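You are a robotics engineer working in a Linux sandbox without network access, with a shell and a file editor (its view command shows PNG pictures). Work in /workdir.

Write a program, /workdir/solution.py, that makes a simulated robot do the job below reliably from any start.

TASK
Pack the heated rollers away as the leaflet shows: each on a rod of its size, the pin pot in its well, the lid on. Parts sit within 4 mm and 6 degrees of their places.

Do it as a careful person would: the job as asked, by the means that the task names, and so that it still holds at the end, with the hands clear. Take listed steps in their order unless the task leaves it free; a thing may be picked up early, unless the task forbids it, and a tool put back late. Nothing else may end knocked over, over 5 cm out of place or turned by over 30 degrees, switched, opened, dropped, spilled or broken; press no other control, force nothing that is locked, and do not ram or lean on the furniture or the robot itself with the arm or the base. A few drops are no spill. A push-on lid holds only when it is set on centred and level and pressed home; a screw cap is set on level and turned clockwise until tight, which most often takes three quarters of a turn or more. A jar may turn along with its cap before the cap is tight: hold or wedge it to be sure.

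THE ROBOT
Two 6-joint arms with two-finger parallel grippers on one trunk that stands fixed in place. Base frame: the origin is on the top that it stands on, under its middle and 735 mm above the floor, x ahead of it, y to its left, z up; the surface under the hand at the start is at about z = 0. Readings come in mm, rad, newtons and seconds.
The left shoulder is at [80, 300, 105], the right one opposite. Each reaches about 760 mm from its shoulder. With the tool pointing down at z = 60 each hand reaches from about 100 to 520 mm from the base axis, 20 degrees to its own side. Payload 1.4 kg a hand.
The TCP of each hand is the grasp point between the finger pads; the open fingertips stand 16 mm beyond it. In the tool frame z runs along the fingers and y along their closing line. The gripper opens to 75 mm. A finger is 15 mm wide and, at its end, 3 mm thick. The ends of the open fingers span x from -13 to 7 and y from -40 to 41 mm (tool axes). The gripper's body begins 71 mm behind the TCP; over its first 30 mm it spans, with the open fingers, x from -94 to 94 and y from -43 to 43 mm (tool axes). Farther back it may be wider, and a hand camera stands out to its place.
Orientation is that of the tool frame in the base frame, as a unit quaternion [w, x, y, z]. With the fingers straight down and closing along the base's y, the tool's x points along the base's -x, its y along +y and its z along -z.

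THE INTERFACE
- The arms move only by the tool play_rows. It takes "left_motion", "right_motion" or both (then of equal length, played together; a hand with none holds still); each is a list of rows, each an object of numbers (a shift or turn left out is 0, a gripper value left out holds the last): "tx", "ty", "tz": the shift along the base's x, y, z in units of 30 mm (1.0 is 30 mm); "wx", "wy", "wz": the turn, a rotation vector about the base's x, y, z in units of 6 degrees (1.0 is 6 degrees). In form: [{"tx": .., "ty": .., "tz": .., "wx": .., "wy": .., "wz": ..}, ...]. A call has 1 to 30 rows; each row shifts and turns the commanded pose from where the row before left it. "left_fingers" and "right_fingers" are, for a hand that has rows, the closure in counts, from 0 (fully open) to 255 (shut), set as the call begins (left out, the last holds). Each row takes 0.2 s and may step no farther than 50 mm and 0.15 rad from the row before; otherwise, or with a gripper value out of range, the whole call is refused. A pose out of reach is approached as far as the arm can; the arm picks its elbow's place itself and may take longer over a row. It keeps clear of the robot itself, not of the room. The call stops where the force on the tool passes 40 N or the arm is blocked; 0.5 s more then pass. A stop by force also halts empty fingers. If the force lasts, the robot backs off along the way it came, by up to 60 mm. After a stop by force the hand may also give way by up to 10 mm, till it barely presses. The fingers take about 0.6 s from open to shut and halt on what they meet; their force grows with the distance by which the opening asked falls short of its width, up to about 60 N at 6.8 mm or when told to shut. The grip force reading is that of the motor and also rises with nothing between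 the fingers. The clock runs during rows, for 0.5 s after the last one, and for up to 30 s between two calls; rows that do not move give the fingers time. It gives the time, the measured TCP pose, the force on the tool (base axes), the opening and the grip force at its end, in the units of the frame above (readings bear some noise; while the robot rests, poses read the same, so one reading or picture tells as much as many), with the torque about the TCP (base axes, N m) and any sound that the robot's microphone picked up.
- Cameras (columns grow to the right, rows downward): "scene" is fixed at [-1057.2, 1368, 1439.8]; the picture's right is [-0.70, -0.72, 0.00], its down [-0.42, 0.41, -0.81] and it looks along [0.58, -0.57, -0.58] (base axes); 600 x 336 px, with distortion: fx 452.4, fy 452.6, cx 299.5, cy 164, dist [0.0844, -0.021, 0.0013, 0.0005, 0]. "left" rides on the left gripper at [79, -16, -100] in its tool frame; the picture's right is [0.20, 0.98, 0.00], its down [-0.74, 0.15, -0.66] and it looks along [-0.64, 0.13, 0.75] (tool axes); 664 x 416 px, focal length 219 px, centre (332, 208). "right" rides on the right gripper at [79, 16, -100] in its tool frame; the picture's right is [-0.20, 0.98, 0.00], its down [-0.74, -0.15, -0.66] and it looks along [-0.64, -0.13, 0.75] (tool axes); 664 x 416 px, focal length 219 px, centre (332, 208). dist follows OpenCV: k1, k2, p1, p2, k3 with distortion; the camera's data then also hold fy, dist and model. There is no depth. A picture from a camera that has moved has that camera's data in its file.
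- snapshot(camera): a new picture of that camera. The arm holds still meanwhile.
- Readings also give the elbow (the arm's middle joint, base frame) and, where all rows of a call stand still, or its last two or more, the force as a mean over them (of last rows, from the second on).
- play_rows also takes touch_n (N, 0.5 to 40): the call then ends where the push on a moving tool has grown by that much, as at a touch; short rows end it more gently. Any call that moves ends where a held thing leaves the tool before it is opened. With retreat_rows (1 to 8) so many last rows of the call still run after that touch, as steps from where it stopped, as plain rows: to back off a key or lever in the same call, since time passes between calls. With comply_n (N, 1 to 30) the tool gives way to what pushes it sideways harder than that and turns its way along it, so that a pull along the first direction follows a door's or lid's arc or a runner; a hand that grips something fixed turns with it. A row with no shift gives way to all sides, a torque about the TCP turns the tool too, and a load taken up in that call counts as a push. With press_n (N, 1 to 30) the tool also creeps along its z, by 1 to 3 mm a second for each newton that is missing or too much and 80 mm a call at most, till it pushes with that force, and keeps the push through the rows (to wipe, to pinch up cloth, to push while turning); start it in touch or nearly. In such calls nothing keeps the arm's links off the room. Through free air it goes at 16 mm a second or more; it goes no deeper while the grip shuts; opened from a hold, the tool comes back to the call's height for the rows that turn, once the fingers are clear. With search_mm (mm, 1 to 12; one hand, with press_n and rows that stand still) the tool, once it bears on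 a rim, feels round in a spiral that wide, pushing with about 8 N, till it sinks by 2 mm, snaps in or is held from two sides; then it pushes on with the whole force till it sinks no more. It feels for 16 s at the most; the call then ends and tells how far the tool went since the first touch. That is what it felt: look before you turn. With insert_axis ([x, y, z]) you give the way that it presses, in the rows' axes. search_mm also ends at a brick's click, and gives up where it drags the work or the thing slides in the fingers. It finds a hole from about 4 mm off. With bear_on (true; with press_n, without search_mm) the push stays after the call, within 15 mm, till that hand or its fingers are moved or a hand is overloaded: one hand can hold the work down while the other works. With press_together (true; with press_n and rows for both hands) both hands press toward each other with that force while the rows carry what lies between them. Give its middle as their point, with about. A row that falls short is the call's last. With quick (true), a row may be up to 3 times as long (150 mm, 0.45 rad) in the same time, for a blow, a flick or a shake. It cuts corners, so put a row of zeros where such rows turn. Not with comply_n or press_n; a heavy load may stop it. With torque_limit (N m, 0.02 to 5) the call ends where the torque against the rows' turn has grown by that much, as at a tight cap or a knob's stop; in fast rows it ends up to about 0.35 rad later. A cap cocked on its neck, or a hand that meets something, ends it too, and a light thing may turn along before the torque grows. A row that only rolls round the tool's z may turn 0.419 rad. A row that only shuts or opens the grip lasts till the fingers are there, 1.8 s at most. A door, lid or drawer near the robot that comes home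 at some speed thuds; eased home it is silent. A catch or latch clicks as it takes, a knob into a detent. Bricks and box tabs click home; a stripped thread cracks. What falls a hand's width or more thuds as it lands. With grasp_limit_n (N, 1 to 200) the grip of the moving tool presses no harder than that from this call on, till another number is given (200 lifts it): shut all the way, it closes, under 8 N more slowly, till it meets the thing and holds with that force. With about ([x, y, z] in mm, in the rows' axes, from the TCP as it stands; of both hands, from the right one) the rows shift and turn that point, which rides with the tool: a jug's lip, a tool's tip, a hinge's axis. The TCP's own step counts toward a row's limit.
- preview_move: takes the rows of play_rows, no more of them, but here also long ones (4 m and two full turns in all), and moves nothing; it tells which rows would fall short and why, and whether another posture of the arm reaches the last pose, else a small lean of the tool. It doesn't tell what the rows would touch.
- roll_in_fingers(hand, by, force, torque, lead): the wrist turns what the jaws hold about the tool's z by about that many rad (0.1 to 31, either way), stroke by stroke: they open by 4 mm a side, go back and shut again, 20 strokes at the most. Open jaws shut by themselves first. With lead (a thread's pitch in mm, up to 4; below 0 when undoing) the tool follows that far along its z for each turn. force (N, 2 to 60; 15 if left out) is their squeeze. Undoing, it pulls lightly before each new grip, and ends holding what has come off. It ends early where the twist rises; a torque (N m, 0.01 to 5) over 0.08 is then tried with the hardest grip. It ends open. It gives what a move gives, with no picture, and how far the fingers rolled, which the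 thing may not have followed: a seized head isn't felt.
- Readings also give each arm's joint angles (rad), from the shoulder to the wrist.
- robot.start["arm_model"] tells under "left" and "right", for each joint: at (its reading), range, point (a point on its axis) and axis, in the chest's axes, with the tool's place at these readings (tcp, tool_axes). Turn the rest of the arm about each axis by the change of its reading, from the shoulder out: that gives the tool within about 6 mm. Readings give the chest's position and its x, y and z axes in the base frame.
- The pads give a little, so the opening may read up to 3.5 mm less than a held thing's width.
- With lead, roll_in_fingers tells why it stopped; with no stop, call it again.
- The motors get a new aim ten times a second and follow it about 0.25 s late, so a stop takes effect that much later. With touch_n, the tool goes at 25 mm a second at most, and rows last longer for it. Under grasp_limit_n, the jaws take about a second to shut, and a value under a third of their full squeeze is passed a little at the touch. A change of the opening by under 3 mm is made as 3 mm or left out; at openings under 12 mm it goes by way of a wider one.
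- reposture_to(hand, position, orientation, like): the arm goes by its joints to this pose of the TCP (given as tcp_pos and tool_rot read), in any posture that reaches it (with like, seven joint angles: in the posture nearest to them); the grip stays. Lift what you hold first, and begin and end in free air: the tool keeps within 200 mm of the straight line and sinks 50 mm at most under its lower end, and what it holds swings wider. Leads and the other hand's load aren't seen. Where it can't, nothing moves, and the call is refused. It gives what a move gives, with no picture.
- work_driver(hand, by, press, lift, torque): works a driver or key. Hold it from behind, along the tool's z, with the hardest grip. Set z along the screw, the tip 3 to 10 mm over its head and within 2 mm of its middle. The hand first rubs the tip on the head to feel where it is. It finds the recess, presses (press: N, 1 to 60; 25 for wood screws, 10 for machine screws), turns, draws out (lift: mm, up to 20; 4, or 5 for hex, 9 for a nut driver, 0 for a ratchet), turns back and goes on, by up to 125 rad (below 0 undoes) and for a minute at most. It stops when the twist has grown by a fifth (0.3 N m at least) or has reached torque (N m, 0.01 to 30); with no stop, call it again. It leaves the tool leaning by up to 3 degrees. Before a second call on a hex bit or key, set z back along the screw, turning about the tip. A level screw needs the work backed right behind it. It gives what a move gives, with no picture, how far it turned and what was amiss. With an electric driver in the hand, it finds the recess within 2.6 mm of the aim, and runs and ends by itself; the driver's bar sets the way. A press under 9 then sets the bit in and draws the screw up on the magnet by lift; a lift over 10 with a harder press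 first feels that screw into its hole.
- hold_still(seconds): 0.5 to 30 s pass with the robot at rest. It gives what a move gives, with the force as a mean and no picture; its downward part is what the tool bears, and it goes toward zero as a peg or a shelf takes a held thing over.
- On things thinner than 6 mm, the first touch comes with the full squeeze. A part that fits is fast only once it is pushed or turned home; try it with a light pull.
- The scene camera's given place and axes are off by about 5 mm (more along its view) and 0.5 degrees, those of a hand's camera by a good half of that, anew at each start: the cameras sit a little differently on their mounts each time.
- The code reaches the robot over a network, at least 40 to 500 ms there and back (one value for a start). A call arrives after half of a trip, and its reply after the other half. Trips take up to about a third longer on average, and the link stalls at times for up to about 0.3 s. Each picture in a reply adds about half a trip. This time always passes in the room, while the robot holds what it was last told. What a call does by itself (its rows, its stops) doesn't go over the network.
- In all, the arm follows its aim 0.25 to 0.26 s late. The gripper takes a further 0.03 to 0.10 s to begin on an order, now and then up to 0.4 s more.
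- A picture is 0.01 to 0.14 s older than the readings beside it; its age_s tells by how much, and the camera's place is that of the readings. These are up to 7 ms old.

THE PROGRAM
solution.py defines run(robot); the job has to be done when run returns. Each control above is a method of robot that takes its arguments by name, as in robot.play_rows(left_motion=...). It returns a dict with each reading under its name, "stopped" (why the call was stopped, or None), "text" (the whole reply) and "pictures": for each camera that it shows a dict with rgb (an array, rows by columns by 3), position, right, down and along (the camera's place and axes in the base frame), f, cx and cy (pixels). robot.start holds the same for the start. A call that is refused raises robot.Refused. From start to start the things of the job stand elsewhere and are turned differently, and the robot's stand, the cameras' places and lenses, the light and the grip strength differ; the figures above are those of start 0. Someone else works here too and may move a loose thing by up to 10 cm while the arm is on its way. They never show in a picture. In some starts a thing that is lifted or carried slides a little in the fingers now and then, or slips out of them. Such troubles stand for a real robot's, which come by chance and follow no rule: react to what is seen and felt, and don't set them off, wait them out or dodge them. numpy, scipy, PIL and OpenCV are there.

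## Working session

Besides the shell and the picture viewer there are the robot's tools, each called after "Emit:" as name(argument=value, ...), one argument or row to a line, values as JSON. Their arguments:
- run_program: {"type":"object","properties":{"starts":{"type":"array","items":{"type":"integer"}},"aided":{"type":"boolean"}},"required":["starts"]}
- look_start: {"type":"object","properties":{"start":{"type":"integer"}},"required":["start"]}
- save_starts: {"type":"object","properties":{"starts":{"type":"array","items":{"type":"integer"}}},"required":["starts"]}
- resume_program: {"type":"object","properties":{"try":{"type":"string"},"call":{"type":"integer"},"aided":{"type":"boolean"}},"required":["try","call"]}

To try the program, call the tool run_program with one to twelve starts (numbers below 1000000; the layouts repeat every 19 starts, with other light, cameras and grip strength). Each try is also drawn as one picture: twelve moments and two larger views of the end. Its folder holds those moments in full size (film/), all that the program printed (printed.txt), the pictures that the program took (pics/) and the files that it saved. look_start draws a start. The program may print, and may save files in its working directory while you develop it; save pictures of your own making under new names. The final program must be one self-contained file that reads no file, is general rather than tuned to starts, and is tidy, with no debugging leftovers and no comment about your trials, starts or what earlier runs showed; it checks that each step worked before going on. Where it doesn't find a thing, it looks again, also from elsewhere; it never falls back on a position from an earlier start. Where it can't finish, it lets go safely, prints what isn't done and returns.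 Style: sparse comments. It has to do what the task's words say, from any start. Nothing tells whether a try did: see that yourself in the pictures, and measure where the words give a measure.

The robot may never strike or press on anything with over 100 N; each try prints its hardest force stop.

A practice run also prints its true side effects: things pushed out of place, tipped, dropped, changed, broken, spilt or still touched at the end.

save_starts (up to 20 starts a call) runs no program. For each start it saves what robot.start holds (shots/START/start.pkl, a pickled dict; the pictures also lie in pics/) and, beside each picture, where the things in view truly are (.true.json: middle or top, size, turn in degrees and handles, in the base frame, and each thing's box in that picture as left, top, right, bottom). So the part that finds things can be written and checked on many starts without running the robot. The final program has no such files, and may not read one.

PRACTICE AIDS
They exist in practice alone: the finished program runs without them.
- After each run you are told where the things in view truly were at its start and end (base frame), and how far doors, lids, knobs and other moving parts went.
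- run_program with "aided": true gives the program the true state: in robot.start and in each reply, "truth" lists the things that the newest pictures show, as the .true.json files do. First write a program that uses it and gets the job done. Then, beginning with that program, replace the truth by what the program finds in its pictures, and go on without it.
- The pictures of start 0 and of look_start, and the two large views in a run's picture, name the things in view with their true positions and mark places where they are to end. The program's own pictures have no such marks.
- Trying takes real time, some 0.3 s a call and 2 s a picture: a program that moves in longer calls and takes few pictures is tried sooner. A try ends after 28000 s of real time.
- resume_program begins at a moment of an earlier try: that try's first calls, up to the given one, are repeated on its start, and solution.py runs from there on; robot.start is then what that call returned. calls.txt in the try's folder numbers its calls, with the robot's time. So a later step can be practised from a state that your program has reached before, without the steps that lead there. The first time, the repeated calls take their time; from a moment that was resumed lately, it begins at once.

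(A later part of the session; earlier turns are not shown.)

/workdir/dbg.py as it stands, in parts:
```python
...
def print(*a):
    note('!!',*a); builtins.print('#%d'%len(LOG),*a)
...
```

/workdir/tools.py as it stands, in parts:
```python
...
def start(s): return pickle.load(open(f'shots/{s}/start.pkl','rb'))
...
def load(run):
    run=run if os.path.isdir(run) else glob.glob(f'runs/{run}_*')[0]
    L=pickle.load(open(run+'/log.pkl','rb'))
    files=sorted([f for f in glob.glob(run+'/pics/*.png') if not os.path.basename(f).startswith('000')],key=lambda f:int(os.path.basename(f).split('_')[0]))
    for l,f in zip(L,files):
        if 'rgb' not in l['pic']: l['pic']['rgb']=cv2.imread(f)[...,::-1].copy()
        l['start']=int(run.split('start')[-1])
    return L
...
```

```bash
cd /workdir && cat job.py dbg.py
```

```text
from plan import *
#--

# ---------------------------------------------------------------- the job

# Places to look from: side, bearing (degrees, outward), distance from the arm's foot, height, lean.
FIRST_VIEWS = [('left', -35, 230, 195, 12), ('left', -35, 330, 215, 20), ('left', 25, 220, 195, 10),
               ('right', -50, 300, 210, 20), ('right', -15, 190, 190, 8)]
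MORE_VIEWS = [(side, bearing, *stance) for side in ('left', 'right') for bearing in (-72, -45, -15, 20, 55)
              for stance in ((200, 190, 8), (370, 205, 22))]
GRIP_N = {'pin pot': 18, 'lid': 45}


class Job:
    def __init__(self, robot):
        self.arms = {side: Arm(robot, side) for side in ('left', 'right')}
        self.chart = Chart(list(self.arms.values()))
        self.planner = Planner(self.chart)
        self.seats = {size + ' roller': [pose(None, [x, y, 75.3]) for y in (31, -31)]
                      for size, (x, _) in Heater.RODS.items()}
        self.seats['pin pot'] = [pose(None, [*Heater.WELL, 70.6])]

    # Moving about

    def travel(self, arm, T):
        goal = arm.solve(T, 0.0)
        if goal is None:
            raise Setback(f'the {arm.side} arm does not reach that far')
        body = Body(arm, arm.width, arm.load, arm.grasp if arm.load else None)
        self.expect(arm, arm.follow(body.route(goal, self.planner.room(arm, now=True))))

    def expect(self, arm, done=True):
        """Make sure that a move ended as planned and that the load is still held."""
        if arm.load and arm.width < arm.load.girth - 7:
            thing, arm.load = arm.load, None
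            thing.T = self.chart.resting(thing, arm.tool @ arm.mount @ arm.held)
            self.chart.lost.add(thing)
            raise Setback(f'the {thing.name} is not in the fingers')
        if not done:
            raise Setback(f'the {arm.side} arm was stopped: {arm.reply["stopped"] or "out of reach"}')

    def withdraw(self, arm, height=60):
        """Go straight up, as far as the arm reaches."""
        for rise in range(height, 0, -5):
            if arm.solve(shifted(arm.tool, UP * rise)) is not None:
                return arm.line(shifted(arm.tool, UP * rise), step=12)
        return True

    def rest(self, arm):
        T = arm.stance(*Arm.REST)
        if gap(arm.tool, T)[0] > 25:
            self.travel(arm, T)

    def take_turn(self, arm):
        for other in self.arms.values():
            if other is not arm:
                self.rest(other)

    # Looking

    def need(self, arm, *things):
        """Look, and look once more if need be, for things that have to be in view."""
        self.expect(arm)
        if not (self.chart.look(arm, *things) or self.chart.look(arm, *things)):
            missing = [thing.name for thing in things if thing not in self.chart.fits]
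            raise Setback(f'the {" and the ".join(missing)} cannot be seen where expected')

    def look_from(self, side, *stance):
        arm = self.arms[side]
        self.take_turn(arm)
        self.travel(arm, arm.stance(*stance))
        self.chart.look(arm)

    def survey(self):
        for arm in self.arms.values():
            arm.line(twisted(arm.tool, np.array([-20, 0, 70, 0, -0.35, 0]), arm.tool[:3, 3]))
        for view in FIRST_VIEWS:
            self.look_from(*view)

    def search(self):
        """Look from more and more places until all that is lost is found."""
        views = list(MORE_VIEWS)
        while views and (lost := [thing for thing in self.chart.things if thing in self.chart.lost and not thing.plain]):
            if lost[0].T is not None:
                views.sort(key=lambda v: gap(self.arms[v[0]].stance(*v[1:]), lost[0].T)[0])
            try:
                self.look_from(*views.pop(0))
            except Setback as setback:
                print(setback)

    # Handling

    def pick(self, move, thing):
        arm, chart = move.arm, self.chart
        grasp, planned = inv(thing.T) @ move.T, thing.T
        self.take_turn(arm)
        arm.grip(Planner.opening(thing))
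        self.travel(arm, self.over(arm, move.T))
        self.need(arm, thing)
        T = self.carried_along(thing, planned) @ grasp
        if gap(T, move.T)[0] > 20 or gap(T, move.T)[1] > 0.3:
            raise Setback(f'the {thing.name} is not where it was')
        arm.reach(self.over(arm, T, 30), step=15)
        self.need(arm, thing)
        T = self.carried_along(thing, planned) @ grasp
        if Body(arm, arm.width).clearance(arm.chain.solve(T), self.planner.room(arm, thing))[0] < -1:
            raise Setback(f'there is no room to take the {thing.name}')
        self.expect(arm, arm.reach(T, step=5, touch_n=14))
        arm.held = inv(arm.tool @ arm.mount) @ thing.T
        arm.grip(0, GRIP_N.get(thing.name, 25))
        if not -5 < arm.width - thing.girth < 4:
            self.release(arm, thing)
            raise Setback(f'the fingers missed the {thing.name}')
        arm.load = thing
        self.expect(arm, self.withdraw(arm, 40))
        self.need(arm, thing)

    @staticmethod
    def carried_along(thing, planned):
        """A thing's present pose, chosen among its like poses to be nearest to the planned one."""
        if isinstance(thing, Part):
            axis = thing.T[:3, 2] * (1 if thing.T[:3, 2] @ planned[:3, 2] > 0 else -1)
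            return pose(steered(planned, axis)[:3, :3], thing.T[:3, 3])
        return min((thing.T @ spin for spin in SPINS[::12]), key=lambda T: gap(T, planned)[1])

    @staticmethod
    def over(arm, T, rise=45):
        """The pose that far above T, leaning outward if the reach needs it."""
        axis = cross(unit((T[:3, 3] - arm.chain.base) * [1, 1, 0]), UP)
        for tip in np.arange(0, 0.5, 0.03):
            high = twisted(T, np.concatenate([UP * rise, axis * tip]), T[:3, 3])
            if arm.solve(high, 0.05) is not None:
                break
        return high

    def release(self, arm, thing):
        arm.grip(thing.girth + 10)
        arm.load = None
        self.withdraw(arm, 45)

    @staticmethod
    def upright(arm, place):
        """The tool pose that holds its part upright with its middle at a place."""
        T = arm.tool @ arm.mount @ arm.held
        return pose(steered(T, UP * np.sign(T[2, 2]))[:3, :3], place) @ arm.grasp

    def set_down(self, move):
        arm, part, chart = move.arm, move.arm.load, self.chart
        spot = (move.T @ inv(self.planner.held(arm)))[:3, 3]
        self.take_turn(arm)
        self.travel(arm, shifted(move.T, UP * 45))
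        self.need(arm, part)
        arm.reach(self.upright(arm, spot + UP * 16), step=10)
        self.need(arm, part)
        spot[2] = chart.floor(spot[:2]) + part.half
        if self.planner.room(arm).distance(spot + UP * 20 + part.skin).min() < 4:
            raise Setback(f'the place for the {part.name} is not free')
        self.expect(arm, arm.line(self.upright(arm, spot + UP * 6), step=4))
        arm.line(self.upright(arm, spot - UP * 5), step=2, free=False, touch_n=5)
        self.expect(arm)
        chart.put(part, chart.resting(part, arm.tool @ arm.mount @ arm.held), 3, 1)
        self.release(arm, part)
        self.need(arm, part)

    def offset(self, arm, seat):
        """Where the lower end of the held part is, from where it ends up on its seat; and its tilt."""
        part = arm.load
        axis = top_end(part.T)
        return part.T[:3, 3] + (UP - axis) * part.half - (self.chart.heater.T @ seat)[:3, 3], math.acos(min(axis[2], 1))

    def centre(self, arm, seat, rise):
        """Bring the held part to hang upright over its seat, by eye."""
        for _ in range(6):
            self.expect(arm, arm.line(self.upright(arm, (self.chart.heater.T @ seat)[:3, 3] + UP * rise), step=10))
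            self.need(arm, self.chart.heater, arm.load)
            away, tilt = self.offset(arm, seat)
            if math.hypot(*away[:2]) < 0.7 and tilt < 0.03:
                break

    def insert(self, move):
        arm, part, seat, heater = move.arm, move.arm.load, move.seat, self.chart.heater
        rim = (Heater.WELL_TOP if isinstance(part, Pot) else Heater.ROD_TOP) - (seat[2, 3] - part.half)
        entry, planned = Planner.entry(part, seat), heater.T @ seat
        self.take_turn(arm)
        self.travel(arm, shifted(move.T, UP * entry))
        self.need(arm, heater, part)
        if gap(heater.T @ seat, planned)[0] > 20:
            raise Setback('the heater is not where it was')
        if entry > rim + 25:
            self.centre(arm, seat, entry)
        for _ in range(4):
            self.centre(arm, seat, rim + 5)
            arm.line(self.upright(arm, (heater.T @ seat)[:3, 3] + UP * (rim - 9)), step=2, free=False, touch_n=12)
            self.need(arm, heater, part)
            away, _ = self.offset(arm, seat)
            if away[2] < rim - 4 and math.hypot(*away[:2]) < 3:
                break
            self.expect(arm, self.withdraw(arm, 15))
        else:
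            raise Setback(f'the {part.name} does not go in')
        arm.line(self.upright(arm, (heater.T @ seat)[:3, 3] - UP), step=4, free=False, touch_n=12)
        self.expect(arm)
        part.seat = seat
        self.release(arm, part)
        self.confirm(arm, part)

    def confirm(self, arm, thing):
        """Look whether a thing that was let go sits on its seat."""
        self.need(arm, self.chart.heater)
        if not self.chart.seated(thing):
            thing.seat = None
            self.chart.lost.add(thing)
            raise Setback(f'the {thing.name} does not sit in its place')

    def cover(self, arm):
        chart, lid, heater = self.chart, self.chart.lid, self.chart.heater
        move = self.planner.lid_place(arm, arm.grasp, self.planner.room(arm))
        if move.cost == math.inf:
            raise Setback('the lid cannot be brought over the heater')
        planned = heater.T
        self.take_turn(arm)
        self.travel(arm, move.T)

        def way(*rises):
            return self.planner.lid_way(arm, heater.T @ move.seat, arm.grasp, rises)[0]

        self.need(arm, heater, lid)
        if gap(heater.T, planned)[0] > 20:
            raise Setback('the heater is not where it was')
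        for rise in (76, 58, 40, 25):
            self.expect(arm, arm.line(way(rise)[0], step=6, touch_n=14))
        for _ in range(5):
            self.expect(arm, arm.line(way(11)[0], step=4))
            self.need(arm, heater, lid)
            if np.abs(apply(lid.T, lid.skin) - apply(way(11)[0] @ inv(arm.grasp), lid.skin)).max() < 1.3:
                break
        arm.line(shifted(way(0)[0], -UP * 4), step=2, free=False, touch_n=10)
        self.need(arm, heater, lid)
        lid.seat = move.seat
        self.release(arm, lid)
        self.confirm(arm, lid)

    # The order of work

    def missing(self):
        things = self.chart.parts + [self.chart.lid]
        return [thing for thing in things if thing.seat is None]

    def advance(self):
        """Do the next step that the state of things calls for."""
        chart = self.chart
        self.search()
        if chart.heater in chart.lost:
            raise Setback('the heater cannot be found')
        holder = next((arm for arm in self.arms.values() if arm.load), None)
        name = holder.load.name if holder else self.missing()[0].name
        if name == 'lid':
            return self.cover(holder) if holder else self.pick(self.feasible(self.planner.lid_fetch(), name), chart.lid)
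        seats = [s for s in self.seats[name] if not any(part.seat is s for part in chart.parts)]
        if holder:
            move = self.feasible(self.planner.deliver(holder, seats), name)
            return self.set_down(move) if move.seat is None else self.insert(move)
        parts = [part for part in self.missing() if part.name == name and part not in chart.lost]
        for part in sorted(parts, key=lambda part: -abs(part.T[2, 2])):
            move = self.planner.fetch(part, seats)
            if move.cost < math.inf:
                return self.pick(move, part)
        raise Setback(f'no {name} can be taken')

    @staticmethod
    def feasible(move, name):
        if move.cost == math.inf:
            raise Setback(f'there is no way to move the {name}')
        return move

    def recover(self):
        for arm in self.arms.values():
            if Body(arm, arm.width, arm.load, arm.grasp if arm.load else None).points(arm.joints)[:, 2].min() < SAFE_HEIGHT - 8:
                self.withdraw(arm)

    def run(self):
        self.survey()
        setbacks = 0
        while self.missing() and setbacks < 6:
            try:
                self.advance()
            except Setback as setback:
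                print(setback)
                setbacks += 1
                self.recover()
        for arm in self.arms.values():
            self.rest(arm)
        print('Not done:', [thing.name for thing in self.missing()])


def run(robot):
    Job(robot).run()

import pickle,copy,time,sys,io,builtins
np.set_printoptions(suppress=True,linewidth=200,precision=1)
LOG=[];TXT=[]
NAME={'heater':'roller heater','tray':'roller tray','leaflet':'roller leaflet','lid':'roller heater lid','pin pot':'hair pin pot'}
def note(*a): TXT.append(' '.join(map(str,a)))
def print(*a):
    note('!!',*a); builtins.print('#%d'%len(LOG),*a)
class Spy:
    def __init__(s,r): s.r=r;s.start=r.start;s.Refused=r.Refused;s.truth=None;s.pic=None
    def snapshot(s,**k):
        r=s.r.snapshot(**k);s.truth=r.get('truth');s.pic=r['pictures'][k['camera']];return r
    def __getattr__(s,n): return getattr(s.r,n)
def tpos(truth,th):
    c=[np.array(t['centre']) for t in truth or [] if t['name']==(NAME.get(th.name) or th.name.replace(' ',' hair '))]
    return min(c,key=lambda c:np.linalg.norm(c-th.T[:3,3])) if c else None
def light(fits): return [dict(name=th.name,T=f.T,uv=f.traced.uv,m=f.traced.match(),score=f.score) for th,f in fits.items() if f.T is not None]
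_look=Chart.look
def look(self,arm,*wanted,picture=None):
    state=dict(P=self.P.copy(),err=[a.error.copy() for a in self.arms],q=[a.q.copy() for a in self.arms],last=[a.last_look for a in self.arms],width=arm.width,
        T=[t.T for t in self.things],seat=[t.seat for t in self.things],lost=[t in self.lost for t in self.things],bracket=[a.bracket for a in self.arms],
        load=[self.things.index(a.load) if a.load else None for a in self.arms],held=[a.held for a in self.arms],wanted=[self.things.index(t) for t in wanted])
    t=time.time();r=_look(self,arm,*wanted,picture=picture);spy=arm.robot
    LOG.append(dict(hand=arm.side,state=state,pic={k:v for k,v in spy.pic.items() if k!='rgb'},truth=spy.truth,fits=light(self.fits),tag=sys._getframe(2).f_code.co_name))
    s=''
    for th in wanted:
        if th in self.fits:
            c=tpos(spy.truth,th);s+=' %s %.2f/%d %s'%(th.name[:3],self.fits[th].score,self.fits[th].mass,th.T[:3,3])+('' if c is None else ' tru%s'%c)
            if th is arm.load:
                G=inv(arm.grasp);s+=' inhand %s %s'%(G[:3,3],np.degrees([np.arctan2(G[0,2],abs(G[2,2])),np.arcsin(G[1,2])]))
        else: s+=' %s MISSING'%th.name
    note('#%d'%(len(LOG)-1),LOG[-1]['tag'],arm.side[0],s,'LOST '+','.join(t.name[:3] for t in self.lost) if self.lost else '')
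    return r
Chart.look=look
_play=Arm.play
def play(self,aims,**k):
    r=_play(self,aims,**k);f=sys._getframe(1);chain=[]
    while f and f.f_code.co_name not in('advance','run'): chain.append(f.f_code.co_name);f=f.f_back
    extra=[l for l in self.reply['text'].split('\n') if not l.startswith(('clock','left_','right_','chest','left joints','right joints','truth'))]
    T=self.chain.forward(self.q)
    note('   ',self.side[0],'<'.join([c for c in chain if c not in('follow','line','wrapped')][:2]),len(aims),'err',T[:3,3]-aims[-1][:3,3],'F',np.array(self.reply[self.side+'_force']),'w',self.width,self.reply[self.side+'_grasp_force'],'t',self.reply['clock'],*[e[:200] for e in extra])
    return r
Arm.play=play
_off=Job.offset
def offset(self,arm,seat):
    r=_off(self,arm,seat);note('      away',r[0],'tilt %.1f'%np.degrees(r[1]));return r
Job.offset=offset
_seated=Chart.seated
def seated(self,th):
    r=_seated(self,th);f=self.fits.get(th);LOG[-1]['fits']+=light({th:f});note('      seated',th.name,r,'%.2f'%f.score,None if f.T is None else (f.T[:3,3]-th.T[:3,3],round(np.degrees(np.arccos(min(1,f.T[2,2]))),1)));return r
Chart.seated=seated
def run(robot):
    try: Job(Spy(robot)).run()
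    finally:
        pickle.dump(LOG,open('log.pkl','wb'));open('log.txt','w').write('\n'.join(TXT)+'\n')
```

```bash
cd /workdir && cat geo4.py restore.py show.py sub.py moved.py; sed -n 1,80p tools.py; ls; ls runs* tries* 2>/dev/null
```

```text
from tools import *
from job import *
np.set_printoptions(suppress=True,linewidth=200,precision=2)
items=[];B={}
for side in ('left','right'):
    bs=[]
    for s in range(19):
        st=start(s)
        class R: start=st
        bs.append(Arm(R,side).bracket)
    u,_,vt=np.linalg.svd(np.mean(bs,0)[:3,:3]);B[side]=pose(u@vt,np.mean(bs,0)[:3,3]);print(B[side][:3,3],np.std(bs,0)[:3,3])
V0=dict(a=[-6,0,10],b=[-42,0,-44],c=[7,3,11],d=[7,7,-17],e=[7,22,-52],f=[7,0,12],g=[-6,0,12],p=[0,0,-71])
G={k+'xyz'[i]:float(v[i]) for k,v in V0.items() for i in range(3)}
def mk(side):
    m=1 if side=='right' else -1
    def shape(eye,G,full=False):
        o=Outline();P=lambda k:np.array([G[k+c] for c in 'xyz'])
        def ln(a,b,side,n,t0=0,t1=1):
            t=t0+(t1-t0)*(np.arange(n)+.5)/n;o.add(a+np.outer(t,b-a),unit(b-a),side,DARK,1.0)
        for s in (1,-1):
            Q=lambda k:(P(k)+[0,37.5,0])*[1,s,1]
            ln(Q('a'),Q('b'),[-1,-s,0],24,.08,.9);ln(Q('c'),Q('d'),[0,s,0],10,.1,.9);ln(Q('d'),Q('e'),[0,s,0],24,.05,.95)
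            ln(Q('f'),Q('f')+[0,3*s,0],[0,0,1],3)
        ln(P('p')*[1,0,1]+[0,8*m,0],P('p')*[1,0,1]+[0,35*m,0],[0,0,1],20)
        return np.vstack(o.rows)
    return shape
views=[]
for side in ('left','right'):
    for s in range(19):
        v=View(start(s)['pictures'][side],np.eye(4),B[side],75);v.blind[:]=False;views.append((v,side))
v=views[19][0];d=v.rays([380,324]);print('palm',v.eye+d*(-71-v.eye[2])/d[2]);G['px']=(v.eye+d*(-71-v.eye[2])/d[2])[0]
def cov(v): 
    C=spread(2.5,.4,v.eye,np.zeros(3));a=v.T[:3,2];C[:3,:3]+=np.outer(a,a)*9;return C
def fitall():
    out=[]
    for v,side in views:
        sh=mk(side);out.append(hunt(v,lambda e:sh(e,G),np.eye(4),cov(v)))
    return out
def step(items,free,iters,s0):
    for it in range(iters):
        sig=max(0.8,s0*0.75**it);n=len(free);A=np.eye(n)*0.3;b=np.zeros(n);keep=[]
        for v,T,prior,C,shape in items:
            full=shape(None,G);tr=Traced(v,lambda e:full,T,[]);tr.seek(int(2.5*sig+1))
            idx=[np.argmin(np.abs(full[:,:3]-p).sum(1)) for p in tr.local];J=tr.slopes(np.zeros(3));K=[]
            for k in free:
                g=dict(G);g[k]+=1e-4;K.append((J[:,:3]*(((shape(None,g)-full)[idx,:3]/1e-4)@T[:3,:3].T)).sum(1))
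            K=np.array(K).T;p=tr.strength*np.exp(-.5*(tr.offset/sig)**2);tot=p.sum(1)+1e-9
            w=tr.weight*tot/(tot+.15);r=(p*tr.offset).sum(1)/tot
            S=np.linalg.inv(C);away=twist_between(prior,T,np.zeros(3))
            Hpp=(J.T*w)@J+S;Hpg=(J.T*w)@K;bp=J.T@(w*r)-S@away;Hi=np.linalg.inv(Hpp)
            A+=(K.T*w)@K-Hpg.T@Hi@Hpg;b+=K.T@(w*r)-Hpg.T@Hi@bp
            keep.append((Hi,Hpg,bp,np.sqrt((w*r*r).sum()/w.sum())))
        d=np.linalg.solve(A,b)
        for k,x in zip(free,d): G[k]+=x
        for item,(Hi,Hpg,bp,_) in zip(items,keep): item[1]=twisted(item[1],Hi@(bp-Hpg@d),np.zeros(3))
    print({k:round(float(x),1) for k,x in G.items() if k[0]!='g'},'rms',np.mean([k[3] for k in keep]).round(3))
free=[k for k in G if k[0]!='g' and k not in('py','ay','by','fy','fx')]
for s0 in (4,3,1.5):
    F=fitall();print(np.array([f.score for f in F]))
    step([[v,f.T,np.eye(4),cov(v),mk(side)] for (v,side),f in zip(views,F)],free,14,s0)
F=fitall();print(np.array([f.score for f in F]))
E=np.array([twist_between(v.T,inv(f.T)@v.T,v.eye) for (v,_),f in zip(views,F)]);E[:,3:]*=57.3
print(E.mean(0),E.std(0));print(E[[1,6,20,25]])
sheet([draw(views[k][0],[F[k]],2,(760,500),False) for k in (1,6,10,20,25,30)],3,'v/a.png',.8)
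from tools import *
from job import *
np.set_printoptions(suppress=True,linewidth=200,precision=2)
class Fake:
    def __init__(s,st): s.start=st;s.pic=None
    def snapshot(s,camera): return {'pictures':{camera:s.pic}}
def restore(run,i,look=True,L=None):
    L=L or load(run);l=L[i];st=l['state']
    robot=Fake(start(l['start']%19));job=Job(robot);c=job.chart
    c.P=st['P'].copy()
    for k,a in enumerate(c.arms):
        a.error=st['err'][k].copy();a.q=st['q'][k];a.last_look=st['last'][k];a.bracket=st['bracket'][k]
        a.load=None if st['load'][k] is None else c.things[st['load'][k]];a.held=st['held'][k]
    arm=job.arms[l['hand']];arm.width=st['width']
    for t,T,seat in zip(c.things,st['T'],st['seat']):
        t.T=T;t.seat=seat
        if seat is not None and t.name in job.seats: t.seat=min(job.seats[t.name],key=lambda s:gap(s,seat)[0])
    c.lost={t for t,x in zip(c.things,st['lost']) if x}
    robot.pic=l['pic']
    if look: c.look(arm,*[c.things[k] for k in st['wanted']])
    return job,arm
from tools import *
import sys
def show(run,idx,cols=4,scale=.72,crop=None):
    L=load(run);ims=[]
    for i in idx:
        l=L[i];s=1 if crop is None else 2
        im=cv2.resize(l['pic']['rgb'],None,fx=s,fy=s,interpolation=cv2.INTER_CUBIC)
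        for f in l['fits']:
            for uv,k in zip(f['uv'],f['m']): cv2.circle(im,tuple(int(v) for v in (uv+.5)*s),s-1,(0,255,0) if k>.4 else (255,0,0),-1)
        im=np.ascontiguousarray(im[::-1,::-1])
        if crop: im=np.ascontiguousarray(im[crop[1]*2:crop[3]*2,crop[0]*2:crop[2]*2])
        cv2.putText(im,'%d %s'%(i%len(L),l['tag']),(5,20),0,.7,(255,255,0),2);ims.append(im)
    sheet(ims,cols,'v/a.png',scale)
if __name__=='__main__':
    idx=eval(sys.argv[2])
    if len(sys.argv)>3: show(sys.argv[1],idx,min(len(idx),3),.8,(150,120,514,416))
    else: show(sys.argv[1],idx,min(len(idx),3),.8 if len(idx)>3 else 1)
def sub(f,a,b,n=1):
    s=open(f).read();assert s.count(a)>=1,(f,a);open(f,'w').write(s.replace(a,b) if n==0 else s.replace(a,b,n))
def between(f,a,b,new):
    s=open(f).read();i=s.index(a);j=s.index(b,i) if b else len(s);open(f,'w').write(s[:i]+new+s[j:])
import pickle,sys,numpy as np
for run in sys.argv[1:]:
    L=pickle.load(open(run+'/log.pkl','rb'));last={}
    for i,l in enumerate(L):
        for t in l['truth'] or []:
            if t['name'] in('roller tray','roller heater','roller leaflet'):
                v=np.array(t['centre']+[t['yaw']])
                if t['name'] in last and np.abs(v-last[t['name']][1]).max()>1.5: print(run,t['name'],'#%d..%d'%(last[t['name']][0],i),l['tag'],v-last[t['name']][1])
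                last[t['name']]=(i,v)
import json,pickle,numpy as np,cv2
def truth(s):
    d={}
    return json.load(open(f'shots/{s}/pics/000_scene.true.json'))['things']
def start(s): return pickle.load(open(f'shots/{s}/start.pkl','rb'))
def sheet(ims,cols,name,scale=1):
    h=max(i.shape[0] for i in ims); w=max(i.shape[1] for i in ims)
    rows=(len(ims)+cols-1)//cols
    out=np.zeros((rows*h,cols*w,3),np.uint8)
    for k,i in enumerate(ims):
        out[k//cols*h:k//cols*h+i.shape[0],k%cols*w:k%cols*w+i.shape[1]]=i
    if scale!=1: out=cv2.resize(out,None,fx=scale,fy=scale,interpolation=cv2.INTER_AREA if scale<1 else cv2.INTER_CUBIC)
    cv2.imwrite(name,out[...,::-1])
from kin import *
def camT(p):
    u,_,vt=np.linalg.svd(np.array([p['right'],p['down'],p['along']]).T)
    return pose(u@vt,p['position'])
def proj(p,P,T=None):
    T=camT(p) if T is None else T
    c=apply(inv(T),P); x=c[...,0]/c[...,2]; y=c[...,1]/c[...,2]
    if 'dist' in p:
        k1,k2,p1,p2,k3=p['dist']; r=x*x+y*y; g=1+r*(k1+r*(k2+r*k3))
        x,y=x*g+2*p1*x*y+p2*(r+2*x*x),y*g+p1*(r+2*y*y)+2*p2*x*y
    return np.stack([x*p['f']+p['cx'],y*p.get('fy',p['f'])+p['cy']],-1)
def ortho(p,T,z,w,h,s,camera=None):
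    X,Y=np.meshgrid(np.arange(-w,w,1/s),np.arange(h,-h,-1/s))
    uv=proj(p,apply(T,np.stack([X,Y,0*X+z],-1)),camera).astype(np.float32)
    im=cv2.remap(p['rgb'],uv[...,0],uv[...,1],cv2.INTER_CUBIC)
    for x in range(-w//20*20,w,20):
        im[::4,int((x+w)*s)%im.shape[1]]=(255,255,0) if x else (255,0,0)
    for y in range(-h//20*20,h,20):
        im[int((h-y)*s)%im.shape[0],::4]=(255,255,0) if y else (255,0,0)
    return im
def zoom(im,x0,y0,x1,y1,s,grid=20):
    o=cv2.resize(np.ascontiguousarray(im[y0:y1,x0:x1]),None,fx=s,fy=s,interpolation=cv2.INTER_CUBIC)
    if grid:
        for x in range((x0//grid+1)*grid,x1,grid):
            o[::6,int((x-x0+.5)*s)]=(255,255,0); cv2.putText(o,str(x),(int((x-x0)*s),10),0,.35,(255,0,0),1)
        for y in range((y0//grid+1)*grid,y1,grid):
            o[int((y-y0+.5)*s),::6]=(255,255,0); cv2.putText(o,str(y),(0,int((y-y0)*s)),0,.35,(255,0,0),1)
    return o
from vis import *
def nominal(hand):
    s=1 if hand=='right' else -1
    u,_,vt=np.linalg.svd(np.array([[-0.2035*s,0.979,0],[-0.739,-0.154*s,-0.656],[-0.642,-0.133*s,0.755]]).T)
    return pose(u@vt,[79,15.7*s,-100.3])
def mkview(l):
    M=nominal(l['hand']); return View(l['pic'],camT(l['pic'])@inv(M),M,l['width'])
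def draw(view,fits,s=2,crop=None,flip=True,im=None):
    im=cv2.resize((view.rgb*255).astype(np.uint8),None,fx=s,fy=s,interpolation=cv2.INTER_CUBIC) if im is None else im
    pts=[]
    for f in fits:
        if f is None or f.T is None: continue
        m=f.traced.match()
        for uv,k in zip(f.traced.uv,m):
            cv2.circle(im,tuple(int(v) for v in (uv+.5)*s),1,(0,255,0) if k>.4 else (255,0,0),-1); pts.append(uv)
    if crop and pts:
        c=(np.min(pts,0)+np.max(pts,0))/2*s; w,h=crop
        x=int(np.clip(c[0]-w/2,0,im.shape[1]-w));y=int(np.clip(c[1]-h/2,0,im.shape[0]-h)); im=im[y:y+h,x:x+w]
    return np.ascontiguousarray(im[::-1,::-1]) if flip else im
import glob,os
def load(run):
    run=run if os.path.isdir(run) else glob.glob(f'runs/{run}_*')[0]
    L=pickle.load(open(run+'/log.pkl','rb'))
    files=sorted([f for f in glob.glob(run+'/pics/*.png') if not os.path.basename(f).startswith('000')],key=lambda f:int(os.path.basename(f).split('_')[0]))
    for l,f in zip(L,files):
        if 'rgb' not in l['pic']: l['pic']['rgb']=cv2.imread(f)[...,::-1].copy()
        l['start']=int(run.split('start')[-1])
    return L
def true_pose(s,name,k=0):
    t=[t for t in truth(s%19) if t['name']==name][k]
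    R=rot([0,0,np.radians(t['yaw'])])
    if t['tilt']>45: R=R@rot([np.pi/2,0,0])
    c=list(t['centre'])
    if 'hair' not in name: c[2]=0
    return pose(R,c)
arm.py
ba.py
build.sh
chart.py
col.py
dbg.py
exp.py
geo2.py
geo3.py
geo4.py
geo_h.py
geo_l.py
geo_p.py
geo_r.py
job.py
kin.py
kinerr.py
lay.py
mot0.py
moved.py
old
pics
plan.py
restore.py
runs
shots
show.py
solution.py
start0
sub.py
t1.py
t_chart.py
t_guess.py
t_lid.py
t_plan.py
t_seek.py
things.py
tools.py
v
vis.py
runs:
002_start1
003_start4
004_start4
005_start0
005_start1
005_start10
005_start11
005_start13
005_start16
005_start17
005_start2
005_start3
005_start5
005_start7
005_start9
006_start0
006_start1
007_start8
008_start8
009_start0
009_start8
010_start0
010_start1
010_start2
010_start3
010_start4
010_start5
011_start1
011_start2
011_start3
011_start4
011_start5
011_start6
```

View /workdir/start0/pics/000_scene.png

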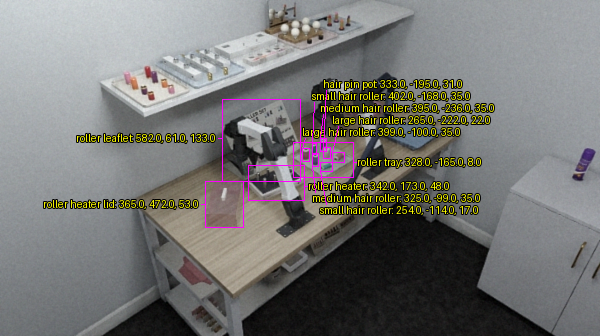

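```bash
cd /workdir && ls runs/011_start5 && grep -n "" runs/011_start5/log.txt | sed -n '20,75p' | cut -c1-260
```

```text
calls.txt
film
film.png
log.pkl
log.txt
pics
printed.txt
solution.py
20:    l reach<pick 2 err [-0.4 -1.1 -3. ] F [ 0.6 -0.3 -1.7] w 58.1 0.0 t 44.8
21:    l reach<pick 2 err [-1.4 -2.  -2.5] F [ 1.9 -1.7 -0.2] w 58.1 0.1 t 45.9
22:#6 pick l  lar 0.84/96 [410.7 -88.2  35.2] tru[410. -98.  35.] 
23:    l reach<pick 7 err [-2.2  1.8 -1. ] F [ 1.6 -3.2  1.1] w 58.1 0.1 t 49.0
24:    l reach<pick 2 err [-2.7  1.  -2.7] F [ 2.4 -3.7  0.6] w 58.1 0.1 t 50.2
25:    l reach<pick 2 err [ 0.1 -2.2 -0.5] F [-1.   2.  -1.6] w 58.1 0.1 t 51.3
26:    l grip<pick 8 err [-1.9  1.  -2.8] F [ 1.6 -1.6  0.1] w 36.3 21.9 t 54.9
27:    l withdraw<pick 5 err [ 0.2 -1.3  1.8] F [-3.4  4.4 -2.1] w 36.3 22.0 t 56.7
28:#7 pick l  lar 0.79/64 [410.  -87.9  77. ] tru[410. -97.  76.] inhand [ 7.7 -1.9 16.1] [-29.4   0.6] 
29:    l travel<insert 10 err [-1.6  1.3 -1.9] F [ 0.  -0.3 -1.1] w 36.3 22.6 t 60.4
30:#8 insert l  hea 0.79/255 [352.3 183.1   2.1] tru[362. 173.  48.] lar 0.78/62 [335.8  99.7 143.6] tru[341.  92. 141.] inhand [ 7.5 -1.4 16.3] [-29.6   0.5] 
31:    l centre<insert 3 err [-2.2  0.9 -1. ] F [ 2.3 -1.2  1.1] w 36.3 22.2 t 62.9
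32:#9 centre l  hea 0.77/239 [352.1 183.3   2.4] tru[362. 173.  48.] lar 0.76/61 [340.4  94.3 134.9] tru[346.  86. 132.] inhand [ 7.5 -1.3 16.3] [-29.7   0.3] 
33:      away [ 1.7 -1.8 57.9] tilt 0.2
34:    l centre<insert 2 err [-1.2  0.8 -1.3] F [ 2.7 -1.4  1.5] w 36.3 21.5 t 65.1
35:#10 centre l  hea 0.77/243 [352.4 183.7   2.7] tru[362. 173.  48.] lar 0.76/61 [339.6  93.8 135. ] tru[344.  85. 132.] inhand [ 7.5 -1.2 16.2] [-29.7   0.3] 
36:      away [ 0.5 -3.1 57.8] tilt 0.6
37:    l centre<insert 2 err [-3.4 -1.  -1.5] F [ 1.5 -2.   0.6] w 36.3 22.2 t 67.3
38:#11 centre l  hea 0.78/250 [352.4 183.7   3. ] tru[362. 173.  48.] lar 0.76/61 [339.7  96.2 135.2] tru[345.  88. 132.] inhand [ 7.4 -1.1 16.2] [-29.7   0.3] 
39:      away [ 0.9 -0.3 57.8] tilt 0.2
40:    l centre<insert 2 err [-1.1  0.7 -0.5] F [-1.6 -0.8 -1.3] w 36.3 22.7 t 69.5
41:#12 centre l  hea 0.77/246 [352.5 183.7   3.1] tru[362. 173.  48.] lar 0.76/61 [339.4  95.3 135.9] tru[344.  87. 133.] inhand [ 7.5 -1.1 16.1] [-29.7   0.3] 
42:      away [ 0.5 -1.4 58.3] tilt 0.2
43:    l centre<insert 2 err [-1.2  0.6  0.1] F [ 1.7 -1.6  0.9] w 36.3 21.8 t 71.7
44:#13 centre l  hea 0.78/247 [352.6 183.9   3.3] tru[362. 173.  48.] lar 0.76/61 [339.6  95.5 136. ] tru[344.  87. 133.] inhand [ 7.4 -1.1 16.1] [-29.7   0.3] 
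45:      away [ 0.5 -1.3 58.3] tilt 0.2
46:    l centre<insert 2 err [-1.2  0.3  0.2] F [-2.2  1.7 -1.9] w 36.3 22.4 t 74.0
47:#14 centre l  hea 0.77/247 [352.8 184.    3.4] tru[362. 173.  48.] lar 0.76/60 [339.7  95.7 135.9] tru[344.  87. 133.] inhand [ 7.4 -1.1 16. ] [-29.7   0.3] 
48:      away [ 0.4 -1.2 58.1] tilt 0.1
49:    l insert 9 err [-0.6  0.8  0.2] F [ 0.4 -1.6  1.3] w 36.3 22.1 t 77.6
50:#15 insert l  hea 0.74/236 [352.8 184.    3.5] tru[362. 173.  48.] lar 0.77/61 [340.5  96.5 121.7] tru[345.  88. 118.] inhand [ 7.4 -1.1 16. ] [-29.7   0.3] 
51:      away [ 1.1 -0.3 43.8] tilt 0.1
52:    l insert 13 err [-0.3 -0.5  2.7] F [-4.1  2.2  4.2] w 36.3 22.0 t 82.0
53:    l grip<release 3 err [-1.1 -0.9  1.4] F [-0.3  0.5  1.5] w 48.1 0.2 t 83.6
54:    l withdraw<release 7 err [ 0.8 -1.1 -2.1] F [ 0.6  1.1 -1.9] w 48.1 0.0 t 85.7
55:#16 confirm l  hea 0.73/245 [352.5 183.5   3.7] tru[362. 173.  48.] 
56:      seated large roller True 0.75 (array([ 0.5, -0.9,  0.5]), np.float64(0.2))
57:    l travel<rest 15 err [ 0.6  1.4 -1.4] F [ 0.7  0.2 -1.3] w 48.1 0.0 t 92.9
58:    r grip<pick 3 err [-2.8 -1.3 -1.9] F [-0.4  1.1 -1.2] w 58.1 0.0 t 94.5
59:    r travel<pick 17 err [-1.8  0.3  3.7] F [-1.4 -1.   0.9] w 58.1 0.1 t 98.8
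60:#17 pick r  lar 0.77/83 [ 277.6 -216.4   23.2] tru[ 277. -221.   22.] 
61:    r reach<pick 3 err [0.  1.4 2.8] F [ 0.6 -0.3  1.8] w 58.1 0.0 t 101.2
62:#18 pick r  lar 0.78/84 [ 277.3 -216.9   23.1] tru[ 277. -221.   22.] 
63:    r reach<pick 7 err [-0.4  0.5  2.5] F [ 0.3 -0.8  3.1] w 58.1 0.1 t 104.4
64:    r grip<pick 8 err [-0.1  0.4  2.2] F [-0.2  0.2  2.5] w 36.3 22.0 t 108.0
65:    r withdraw<pick 5 err [ 1.2  0.3 -1.2] F [ 0.   1.2 -1.9] w 36.3 22.0 t 109.7
66:#19 pick r  lar 0.76/59 [ 278.2 -216.8   62.5] tru[ 278. -221.   62.] inhand [15.6  1.6 10.6] [-58.7   0.3] 
67:    r travel<set_down 35 err [-2.9 -2.9 -2.8] F [-0.6  0.5  1.3] w 36.3 21.6 t 120.1
68:#20 set_down r  lar 0.74/57 [155.   48.1  69.8] tru[161.  41.  64.] inhand [15.1  1.  10.5] [-57.7  -0.1] 
69:    r reach<set_down 5 err [-2.6 -3.4 -1.8] F [-0.6 -0.2  2.1] w 36.3 21.2 t 122.5
70:    r reach<set_down 2 err [ 1.3 -4.1 -3.4] F [-0.7 -1.   0.8] w 36.3 21.6 t 123.7
71:    r reach<set_down 2 err [-1.7 -2.5 -3.4] F [ 0.8  2.1 -0.6] w 36.3 21.7 t 124.8
72:#21 set_down r  lar 0.76/58 [167.4  52.   47.9] tru[173.  44.  43.] inhand [15.2  1.1 10.4] [-56.8   0.1] 
73:    r set_down 4 err [ 1.  -2.5 -2.1] F [ 0.7 -0.5  2. ] w 36.3 21.9 t 127.0
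74:    r set_down 7 err [-2.6  4.1  9.2] F [ 0.3  0.4 -2.5] w 36.3 21.7 t 129.1 stopped in row 6 (right hand): the force on the tool changed by as much as was asked; the commanded pose now lies on the row's line, as far along as the tool got
75:    r grip<release 3 err [ 0.6 -0.8  0.8] F [ 1.2  1.5 -1.1] w 48.1 0.1 t 130.6
```

```bash
cd /workdir && cp -r *.py old/ 2>/dev/null; grep -n "pin\|insert\|centre\|!!" runs/011_start5/log.txt | tail -75 | cut -c1-250; grep -h "stopped in\|out of reach" runs/01*/log.txt | sed 's/.* t [0-9.]* //' | sed 's/row [0-9]*/row N/' | sort | uniq -c; python - <<'E'
import pickle
st=pickle.load(open('shots/0/start.pkl','rb'));print(st.keys());print(st['text'][:1500]); print({k:v for k,v in st['pictures']['left'].items() if k!='rgb'})
E
head -5 runs/011_start5/calls.txt | cut -c1-400
```

```text
337:    l withdraw<insert 3 err [-1.4  2.  -2.7] F [-0.2 -0.4 -2.5] w 39.2 15.7 t 504.2
338:    l centre<insert 2 err [-0.8  0.5  1.3] F [0.2 0.4 1. ] w 39.2 16.1 t 505.4
339:#101 centre l  hea 0.73/112 [350.2 182.7   2.2] tru[362. 173.  48.] pin 0.69/26 [395.4 254.6  85.9] tru[401. 241.  89.] inhand [-8.   1.8  7.6] [-34.7   0.2] 
341:    l centre<insert 3 err [-5.5  1.1 -3.6] F [2.1 0.6 0.8] w 39.2 15.9 t 507.5
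342:#102 centre l  hea 0.66/100 [350.  182.6   2.2] tru[362. 173.  48.] pin 0.61/23 [390.1 252.9  88. ] tru[394. 240.  90.] inhand [-8.5  2.1  8. ] [-34.3   0. ] 
344:    l centre<insert 2 err [-1.5  3.  -2.6] F [ 0.6 -0.5 -1.9] w 39.2 16.2 t 509.3
345:#103 centre l  hea 0.67/110 [350.2 183.6   2.2] tru[362. 173.  48.] pin 0.61/23 [391.1 252.9  89.9] tru[395. 238.  93.] inhand [-8.5  2.2  8. ] [-34.3  -0.1] 
347:    l centre<insert 2 err [-3.7  0.9 -2. ] F [ 1.  -0.9  1.3] w 39.2 15.7 t 511.2
348:#104 centre l  hea 0.70/112 [350.1 183.    2.2] tru[362. 173.  48.] pin 0.63/23 [391.4 253.   90.4] tru[396. 240.  93.] inhand [-8.4  1.7  8. ] [-34.3  -0.1] 
350:    l insert 9 err [1.6 1.1 3.6] F [-1.   0.5  8.4] w 38.9 15.2 t 514.4
351:#105 insert l  hea 0.62/92 [350.  183.    2.2] tru[362. 173.  48.] pin 0.77/16 [396.  251.8  82.4] tru[401. 238.  83.] inhand [-9.7  1.8  5.9] [-34.3   0.3] 
353:    l withdraw<insert 3 err [-0.8  1.6 -2. ] F [ 0.6 -0.4 -2.1] w 38.9 15.9 t 516.5
354:    l centre<insert 2 err [-3.2 -0.1 -0.6] F [ 0.1 -0.4  0.2] w 38.9 15.7 t 517.6
355:#106 centre l  hea 0.68/107 [350.1 183.5   2.2] tru[362. 173.  48.] pin 0.71/26 [387.7 253.2  91.4] tru[396. 240.  92.] inhand [-7.1  1.6  3.7] [-34.7   0.4] 
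357:    l centre<insert 2 err [-4.3  0.4 -1.1] F [-2.1 -1.1  0.1] w 38.9 15.4 t 519.5
358:#107 centre l  hea 0.65/99 [350.2 183.4   2.2] tru[362. 173.  48.] pin 0.71/26 [390.1 254.5  88.4] tru[398. 241.  88.] inhand [-7.1  1.8  3.6] [-34.7  -0.1] 
360:    l centre<insert 2 err [-3.1  3.1 -2.4] F [-1.2 -0.1 -1. ] w 38.9 15.1 t 521.3
361:#108 centre l  hea 0.66/105 [350.1 183.6   2.2] tru[362. 173.  48.] pin 0.70/25 [391.  251.6  89.6] tru[399. 238.  90.] inhand [-7.   1.2  3.5] [-34.6  -0.1] 
363:    l centre<insert 2 err [-3.4 -0.5 -2.7] F [ 2.3 -1.   0.7] w 38.9 15.8 t 523.2
364:#109 centre l  hea 0.69/110 [350.1 184.    2.2] tru[362. 173.  48.] pin 0.73/26 [391.3 254.1  90.4] tru[400. 240.  90.] inhand [-7.   1.4  3.5] [-34.8   0.2] 
366:    l insert 9 err [0.3 0.1 1.4] F [ 0.4 -0.6  1.4] w 38.9 15.9 t 526.4
367:#110 insert l  hea 0.69/75 [350.  183.7   2.2] tru[362. 173.  48.] pin 0.78/14 [394.8 254.7  78.8] tru[404. 242.  79.] inhand [-7.1  1.2  3.5] [-34.7  -0.2] 
369:    l withdraw<insert 3 err [-0.7 -1.  -3.8] F [-0.2 -0.6 -1.1] w 38.9 15.2 t 528.4
370:    l centre<insert 2 err [ 1.2  1.5 -0.6] F [ 2.1 -0.8  0. ] w 38.9 15.3 t 529.6
371:#111 centre l  hea 0.67/106 [349.6 183.8   2.2] tru[362. 173.  48.] pin 0.73/26 [390.2 252.9  89.9] tru[399. 239.  90.] inhand [-7.2  1.3  3.5] [-34.7  -0.4] 
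373:    l centre<insert 2 err [ 0.6 -0.1 -1.7] F [ 1.6 -1.1 -0.2] w 38.9 15.3 t 531.4
374:#112 centre l  hea 0.69/110 [349.6 184.    2.2] tru[362. 173.  48.] pin 0.72/26 [389.2 253.2  89.5] tru[398. 239.  89.] inhand [-7.   1.7  3.3] [-34.8   0.1] 
376:    l centre<insert 2 err [-4.  -0.2 -3.3] F [-3.4  1.4 -1.5] w 38.9 15.5 t 533.3
377:#113 centre l  hea 0.68/107 [349.6 183.    2.2] tru[362. 173.  48.] pin 0.72/26 [391.8 254.1  91.1] tru[401. 242.  91.] inhand [-7.   1.4  3.4] [-34.5   0. ] 
379:    l centre<insert 2 err [-0.6  1.5 -1. ] F [ 2.2 -0.5 -0.1] w 38.9 15.5 t 535.1
380:#114 centre l  hea 0.68/108 [349.8 183.2   2.2] tru[362. 173.  48.] pin 0.72/26 [389.9 253.3  90.3] tru[399. 240.  90.] inhand [-7.   1.6  3.3] [-34.9   0.1] 
382:    l centre<insert 2 err [-4.5  0.4 -2.6] F [1.7 0.6 0.7] w 38.9 14.9 t 537.0
383:#115 centre l  hea 0.68/107 [349.6 182.7   2.2] tru[362. 173.  48.] pin 0.74/27 [389.2 253.3  91.1] tru[398. 241.  91.] inhand [-6.9  1.5  3.2] [-34.9   0.1] 
385:    l centre<insert 2 err [-4.4  1.2 -0.9] F [ 0.7 -0.5  1. ] w 38.9 15.5 t 538.8
386:#116 centre l  hea 0.67/104 [349.8 182.7   2.2] tru[362. 173.  48.] pin 0.72/26 [390.6 253.4  89.9] tru[399. 241.  90.] inhand [-7.1  1.7  3.5] [-34.6   0.2] 
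388:    l insert 9 err [-0.1  1.6  2. ] F [0.4 0.3 2.8] w 38.9 15.3 t 542.0
389:#117 insert l  hea 0.59/79 [349.5 182.6   2.2] tru[362. 173.  48.] pin 0.79/16 [394.6 253.5  79.5] tru[404. 241.  79.] inhand [-7.   1.5  3. ] [-34.8   0.4] 
391:    l withdraw<insert 3 err [-0.9  0.5 -2.4] F [-0.2  0.  -1.5] w 38.9 15.6 t 544.3
392:!! the pin pot does not go in
395:#118 set_down l  pin 0.73/31 [265.3 327.1  74.1] tru[279. 317.  72.] inhand [-7.4  1.4  3.5] [-34.6  -0.4] 
399:#119 set_down l  pin 0.74/31 [265.1 324.9  45.1] tru[278. 316.  43.] inhand [-7.2  1.2  3.5] [-34.5  -0.5] 
404:#120 set_down l  pin 0.71/60 [267.2 324.7  28.1] tru[283. 316.  27.] 
407:#121 pick l  pin 0.64/55 [267.4 324.4  28.1] tru[283. 316.  27.] 
410:#122 pick l  pin 0.68/58 [267.4 324.1  28.1] tru[283. 316.  27.] 
416:#123 pick l  pin 0.69/37 [266.3 326.5  68.5] tru[281. 318.  67.] inhand [ 5.7  0.7 13.5] [-21.7  -0.2] 
417:    l travel<insert 13 err [-2.3 -1.5 -0.8] F [-2.6  0.6 -2.4] w 38.5 15.8 t 586.6
418:#124 insert l  hea 0.82/208 [350.9 182.6   2.1] tru[362. 173.  48.] pin 0.74/39 [388.9 251.5 141. ] tru[399. 241. 141.] inhand [ 6.   0.4 13.4] [-21.8  -0.5] 
419:    l centre<insert 2 err [-4.5  0.2  0.1] F [ 0.4 -0.5  0.3] w 38.5 16.5 t 588.7
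420:#125 centre l  hea 0.82/205 [351.7 183.3   2.1] tru[362. 173.  48.] pin 0.71/39 [393.2 252.3 140.4] tru[403. 241. 140.] inhand [ 6.2  0.4 13.4] [-21.9  -0.4] 
422:    l centre<insert 2 err [-4.3 -0.9 -2.2] F [ 0.1  0.4 -1.6] w 38.5 15.4 t 590.5
423:#126 centre l  hea 0.81/204 [351.8 183.6   2.1] tru[362. 173.  48.] pin 0.72/40 [393.4 252.6 140.8] tru[404. 241. 140.] inhand [ 6.1  0.3 13.5] [-21.9  -0.8] 
425:    l centre<insert 2 err [-2.2  0.6 -0.7] F [-2.9 -0.2 -1.4] w 38.5 16.2 t 592.5
426:#127 centre l  hea 0.82/203 [352.1 183.8   2.1] tru[362. 173.  48.] pin 0.72/40 [395.8 254.7 142.9] tru[406. 243. 142.] inhand [ 6.1  0.4 13.6] [-21.9  -0.5] 
428:    l centre<insert 2 err [-0.8 -0.4  0.7] F [-2.9  0.5 -1.2] w 38.5 16.2 t 594.4
429:#128 centre l  hea 0.82/203 [352.1 183.    2.1] tru[362. 173.  48.] pin 0.73/40 [396.3 253.8 143.5] tru[406. 243. 143.] inhand [ 6.1  0.3 13.5] [-22.1  -0.6] 
431:    l centre<insert 2 err [0.3 1.5 1.4] F [ 0.8  0.2 -0.3] w 38.5 16.3 t 596.3
432:#129 centre l  hea 0.82/205 [352.  182.3   2.1] tru[362. 173.  48.] pin 0.71/39 [395.4 251.5 142.9] tru[405. 241. 142.] inhand [ 6.1  0.3 13.5] [-21.9  -0.6] 
434:    l centre<insert 2 err [0.  0.5 0.7] F [ 1.3 -0.1  0.5] w 38.5 16.7 t 598.3
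435:#130 centre l  hea 0.82/207 [352.2 183.1   2.1] tru[362. 173.  48.] pin 0.71/39 [394.2 252.  141.5] tru[404. 241. 141.] inhand [ 6.3  0.2 13.3] [-21.8  -0.4] 
437:    l centre<insert 7 err [-4.5 -0.5  0.3] F [0.5 0.1 1.2] w 38.5 16.7 t 601.2
438:#131 centre l  hea 0.77/136 [351.8 183.1   2.1] tru[362. 173.  48.] pin 0.66/36 [389.5 254.3  88. ] tru[400. 243.  87.] inhand [ 6.2  0.4 13.4] [-21.7  -0.1] 
440:    l centre<insert 2 err [-4.3  1.8 -2.8] F [ 1.5  0.1 -1.5] w 38.5 16.4 t 603.0
441:#132 centre l  hea 0.76/135 [351.5 182.8   2.1] tru[362. 173.  48.] pin 0.66/36 [389.8 251.7  87.6] tru[400. 241.  87.] inhand [ 6.2  0.5 13.5] [-21.8  -0.1] 
443:    l centre<insert 2 err [-3.7  0.6 -2.2] F [ 2.4 -1.9  0.5] w 38.5 16.3 t 604.8
444:#133 centre l  hea 0.75/148 [351.6 184.    2.1] tru[362. 173.  48.] pin 0.66/37 [392.7 253.3  90. ] tru[404. 241.  89.] inhand [ 6.5  0.4 13.2] [-22.   -0.8] 
446:    l insert 9 err [-3.2  0.8  0.9] F [-0.1  0.4  0.5] w 38.5 16.4 t 608.1
447:#134 insert l  hea 0.72/131 [351.6 184.1   2.1] tru[362. 173.  48.] pin 0.61/22 [393.6 254.6  77.2] tru[405. 242.  76.] inhand [ 6.5  0.5 13.2] [-22.1  -0.4] 
449:    l insert 3 err [-3.4 -1.   0.3] F [ 0.2 -0.2  4.8] w 38.5 16.5 t 610.2
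453:      seated pin pot True 0.54 (array([-0.4,  0.7, -1. ]), np.float64(1.2))
486:!! the lid does not sit in its place
537:!! the lid cannot be seen where expected
588:!! the lid cannot be seen where expected
639:!! the lid cannot be seen where expected
690:!! the lid cannot be seen where expected
692:!! Not done: ['lid']
      3 stopped in row N (left hand): the force on the tool changed by as much as was asked; the commanded pose now lies on the row's line, as far along as the tool got
     14 stopped in row N (right hand): the force on the tool changed by as much as was asked; the commanded pose now lies on the row's line, as far along as the tool got
dict_keys(['stopped', 'text', 'clock', 'left_tcp_pos', 'left_tool_rot', 'left_force', 'left_torque', 'left_width', 'left_grasp_force', 'left_joint angles', 'left_elbow', 'right_tcp_pos', 'right_tool_rot', 'right_force', 'right_torque', 'right_width', 'right_grasp_force', 'right_joint angles', 'right_elbow', 'chest position', 'chest axes', 'pictures', 'arm_model'])
clock: 0.0
left_tcp_pos: [398.9, 296.5, 132.3]
left_tool_rot: [0.003, -0.004, 1.0, -0.004]
left_force: [-0.4, 0.3, -0.5]
left_torque: [-0.04, 0.03, 0.0]
left_width: 75.0
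left_grasp_force: 0.1
left_joint angles: [0.005, 0.433, 0.0, 1.265, 1.436, 1.562, 0.012]
left_elbow: [191.1, 299.0, 345.1]
right_tcp_pos: [399.7, -296.5, 130.9]
right_tool_rot: [0.003, 0.004, 1.0, 0.003]
right_force: [-0.3, 0.0, -0.3]
right_torque: [0.0, -0.01, 0.03]
right_width: 75.0
right_grasp_force: 0.0
right_joint angles: [0.005, 0.435, 0.0, 1.269, 1.431, 1.564, 0.012]
right_elbow: [191.0, -299.0, 344.0]
chest position: [-0.0, 0.1, 104.9]
chest axes: [[1.0, 0.0, 0.0], [0.0, 1.0, 0.0], [0.0, 0.0, 1.0]]
{'position': array([321. , 280.2, 232.5]), 'right': array([-0.2103,  0.9776, -0.0102]), 'down': array([0.7331, 0.1646, 0.6599]), 'along': array([ 0.6468,  0.1314, -0.7513]), 'f': 219.2, 'cx': 332.0, 'cy': 208.0, 'age_s': 0.133}
1 1.7 s play_rows
2 3.4 s play_rows
3 5.9 s play_rows
4 8.3 s play_rows
5 8.5 s snapshot
```

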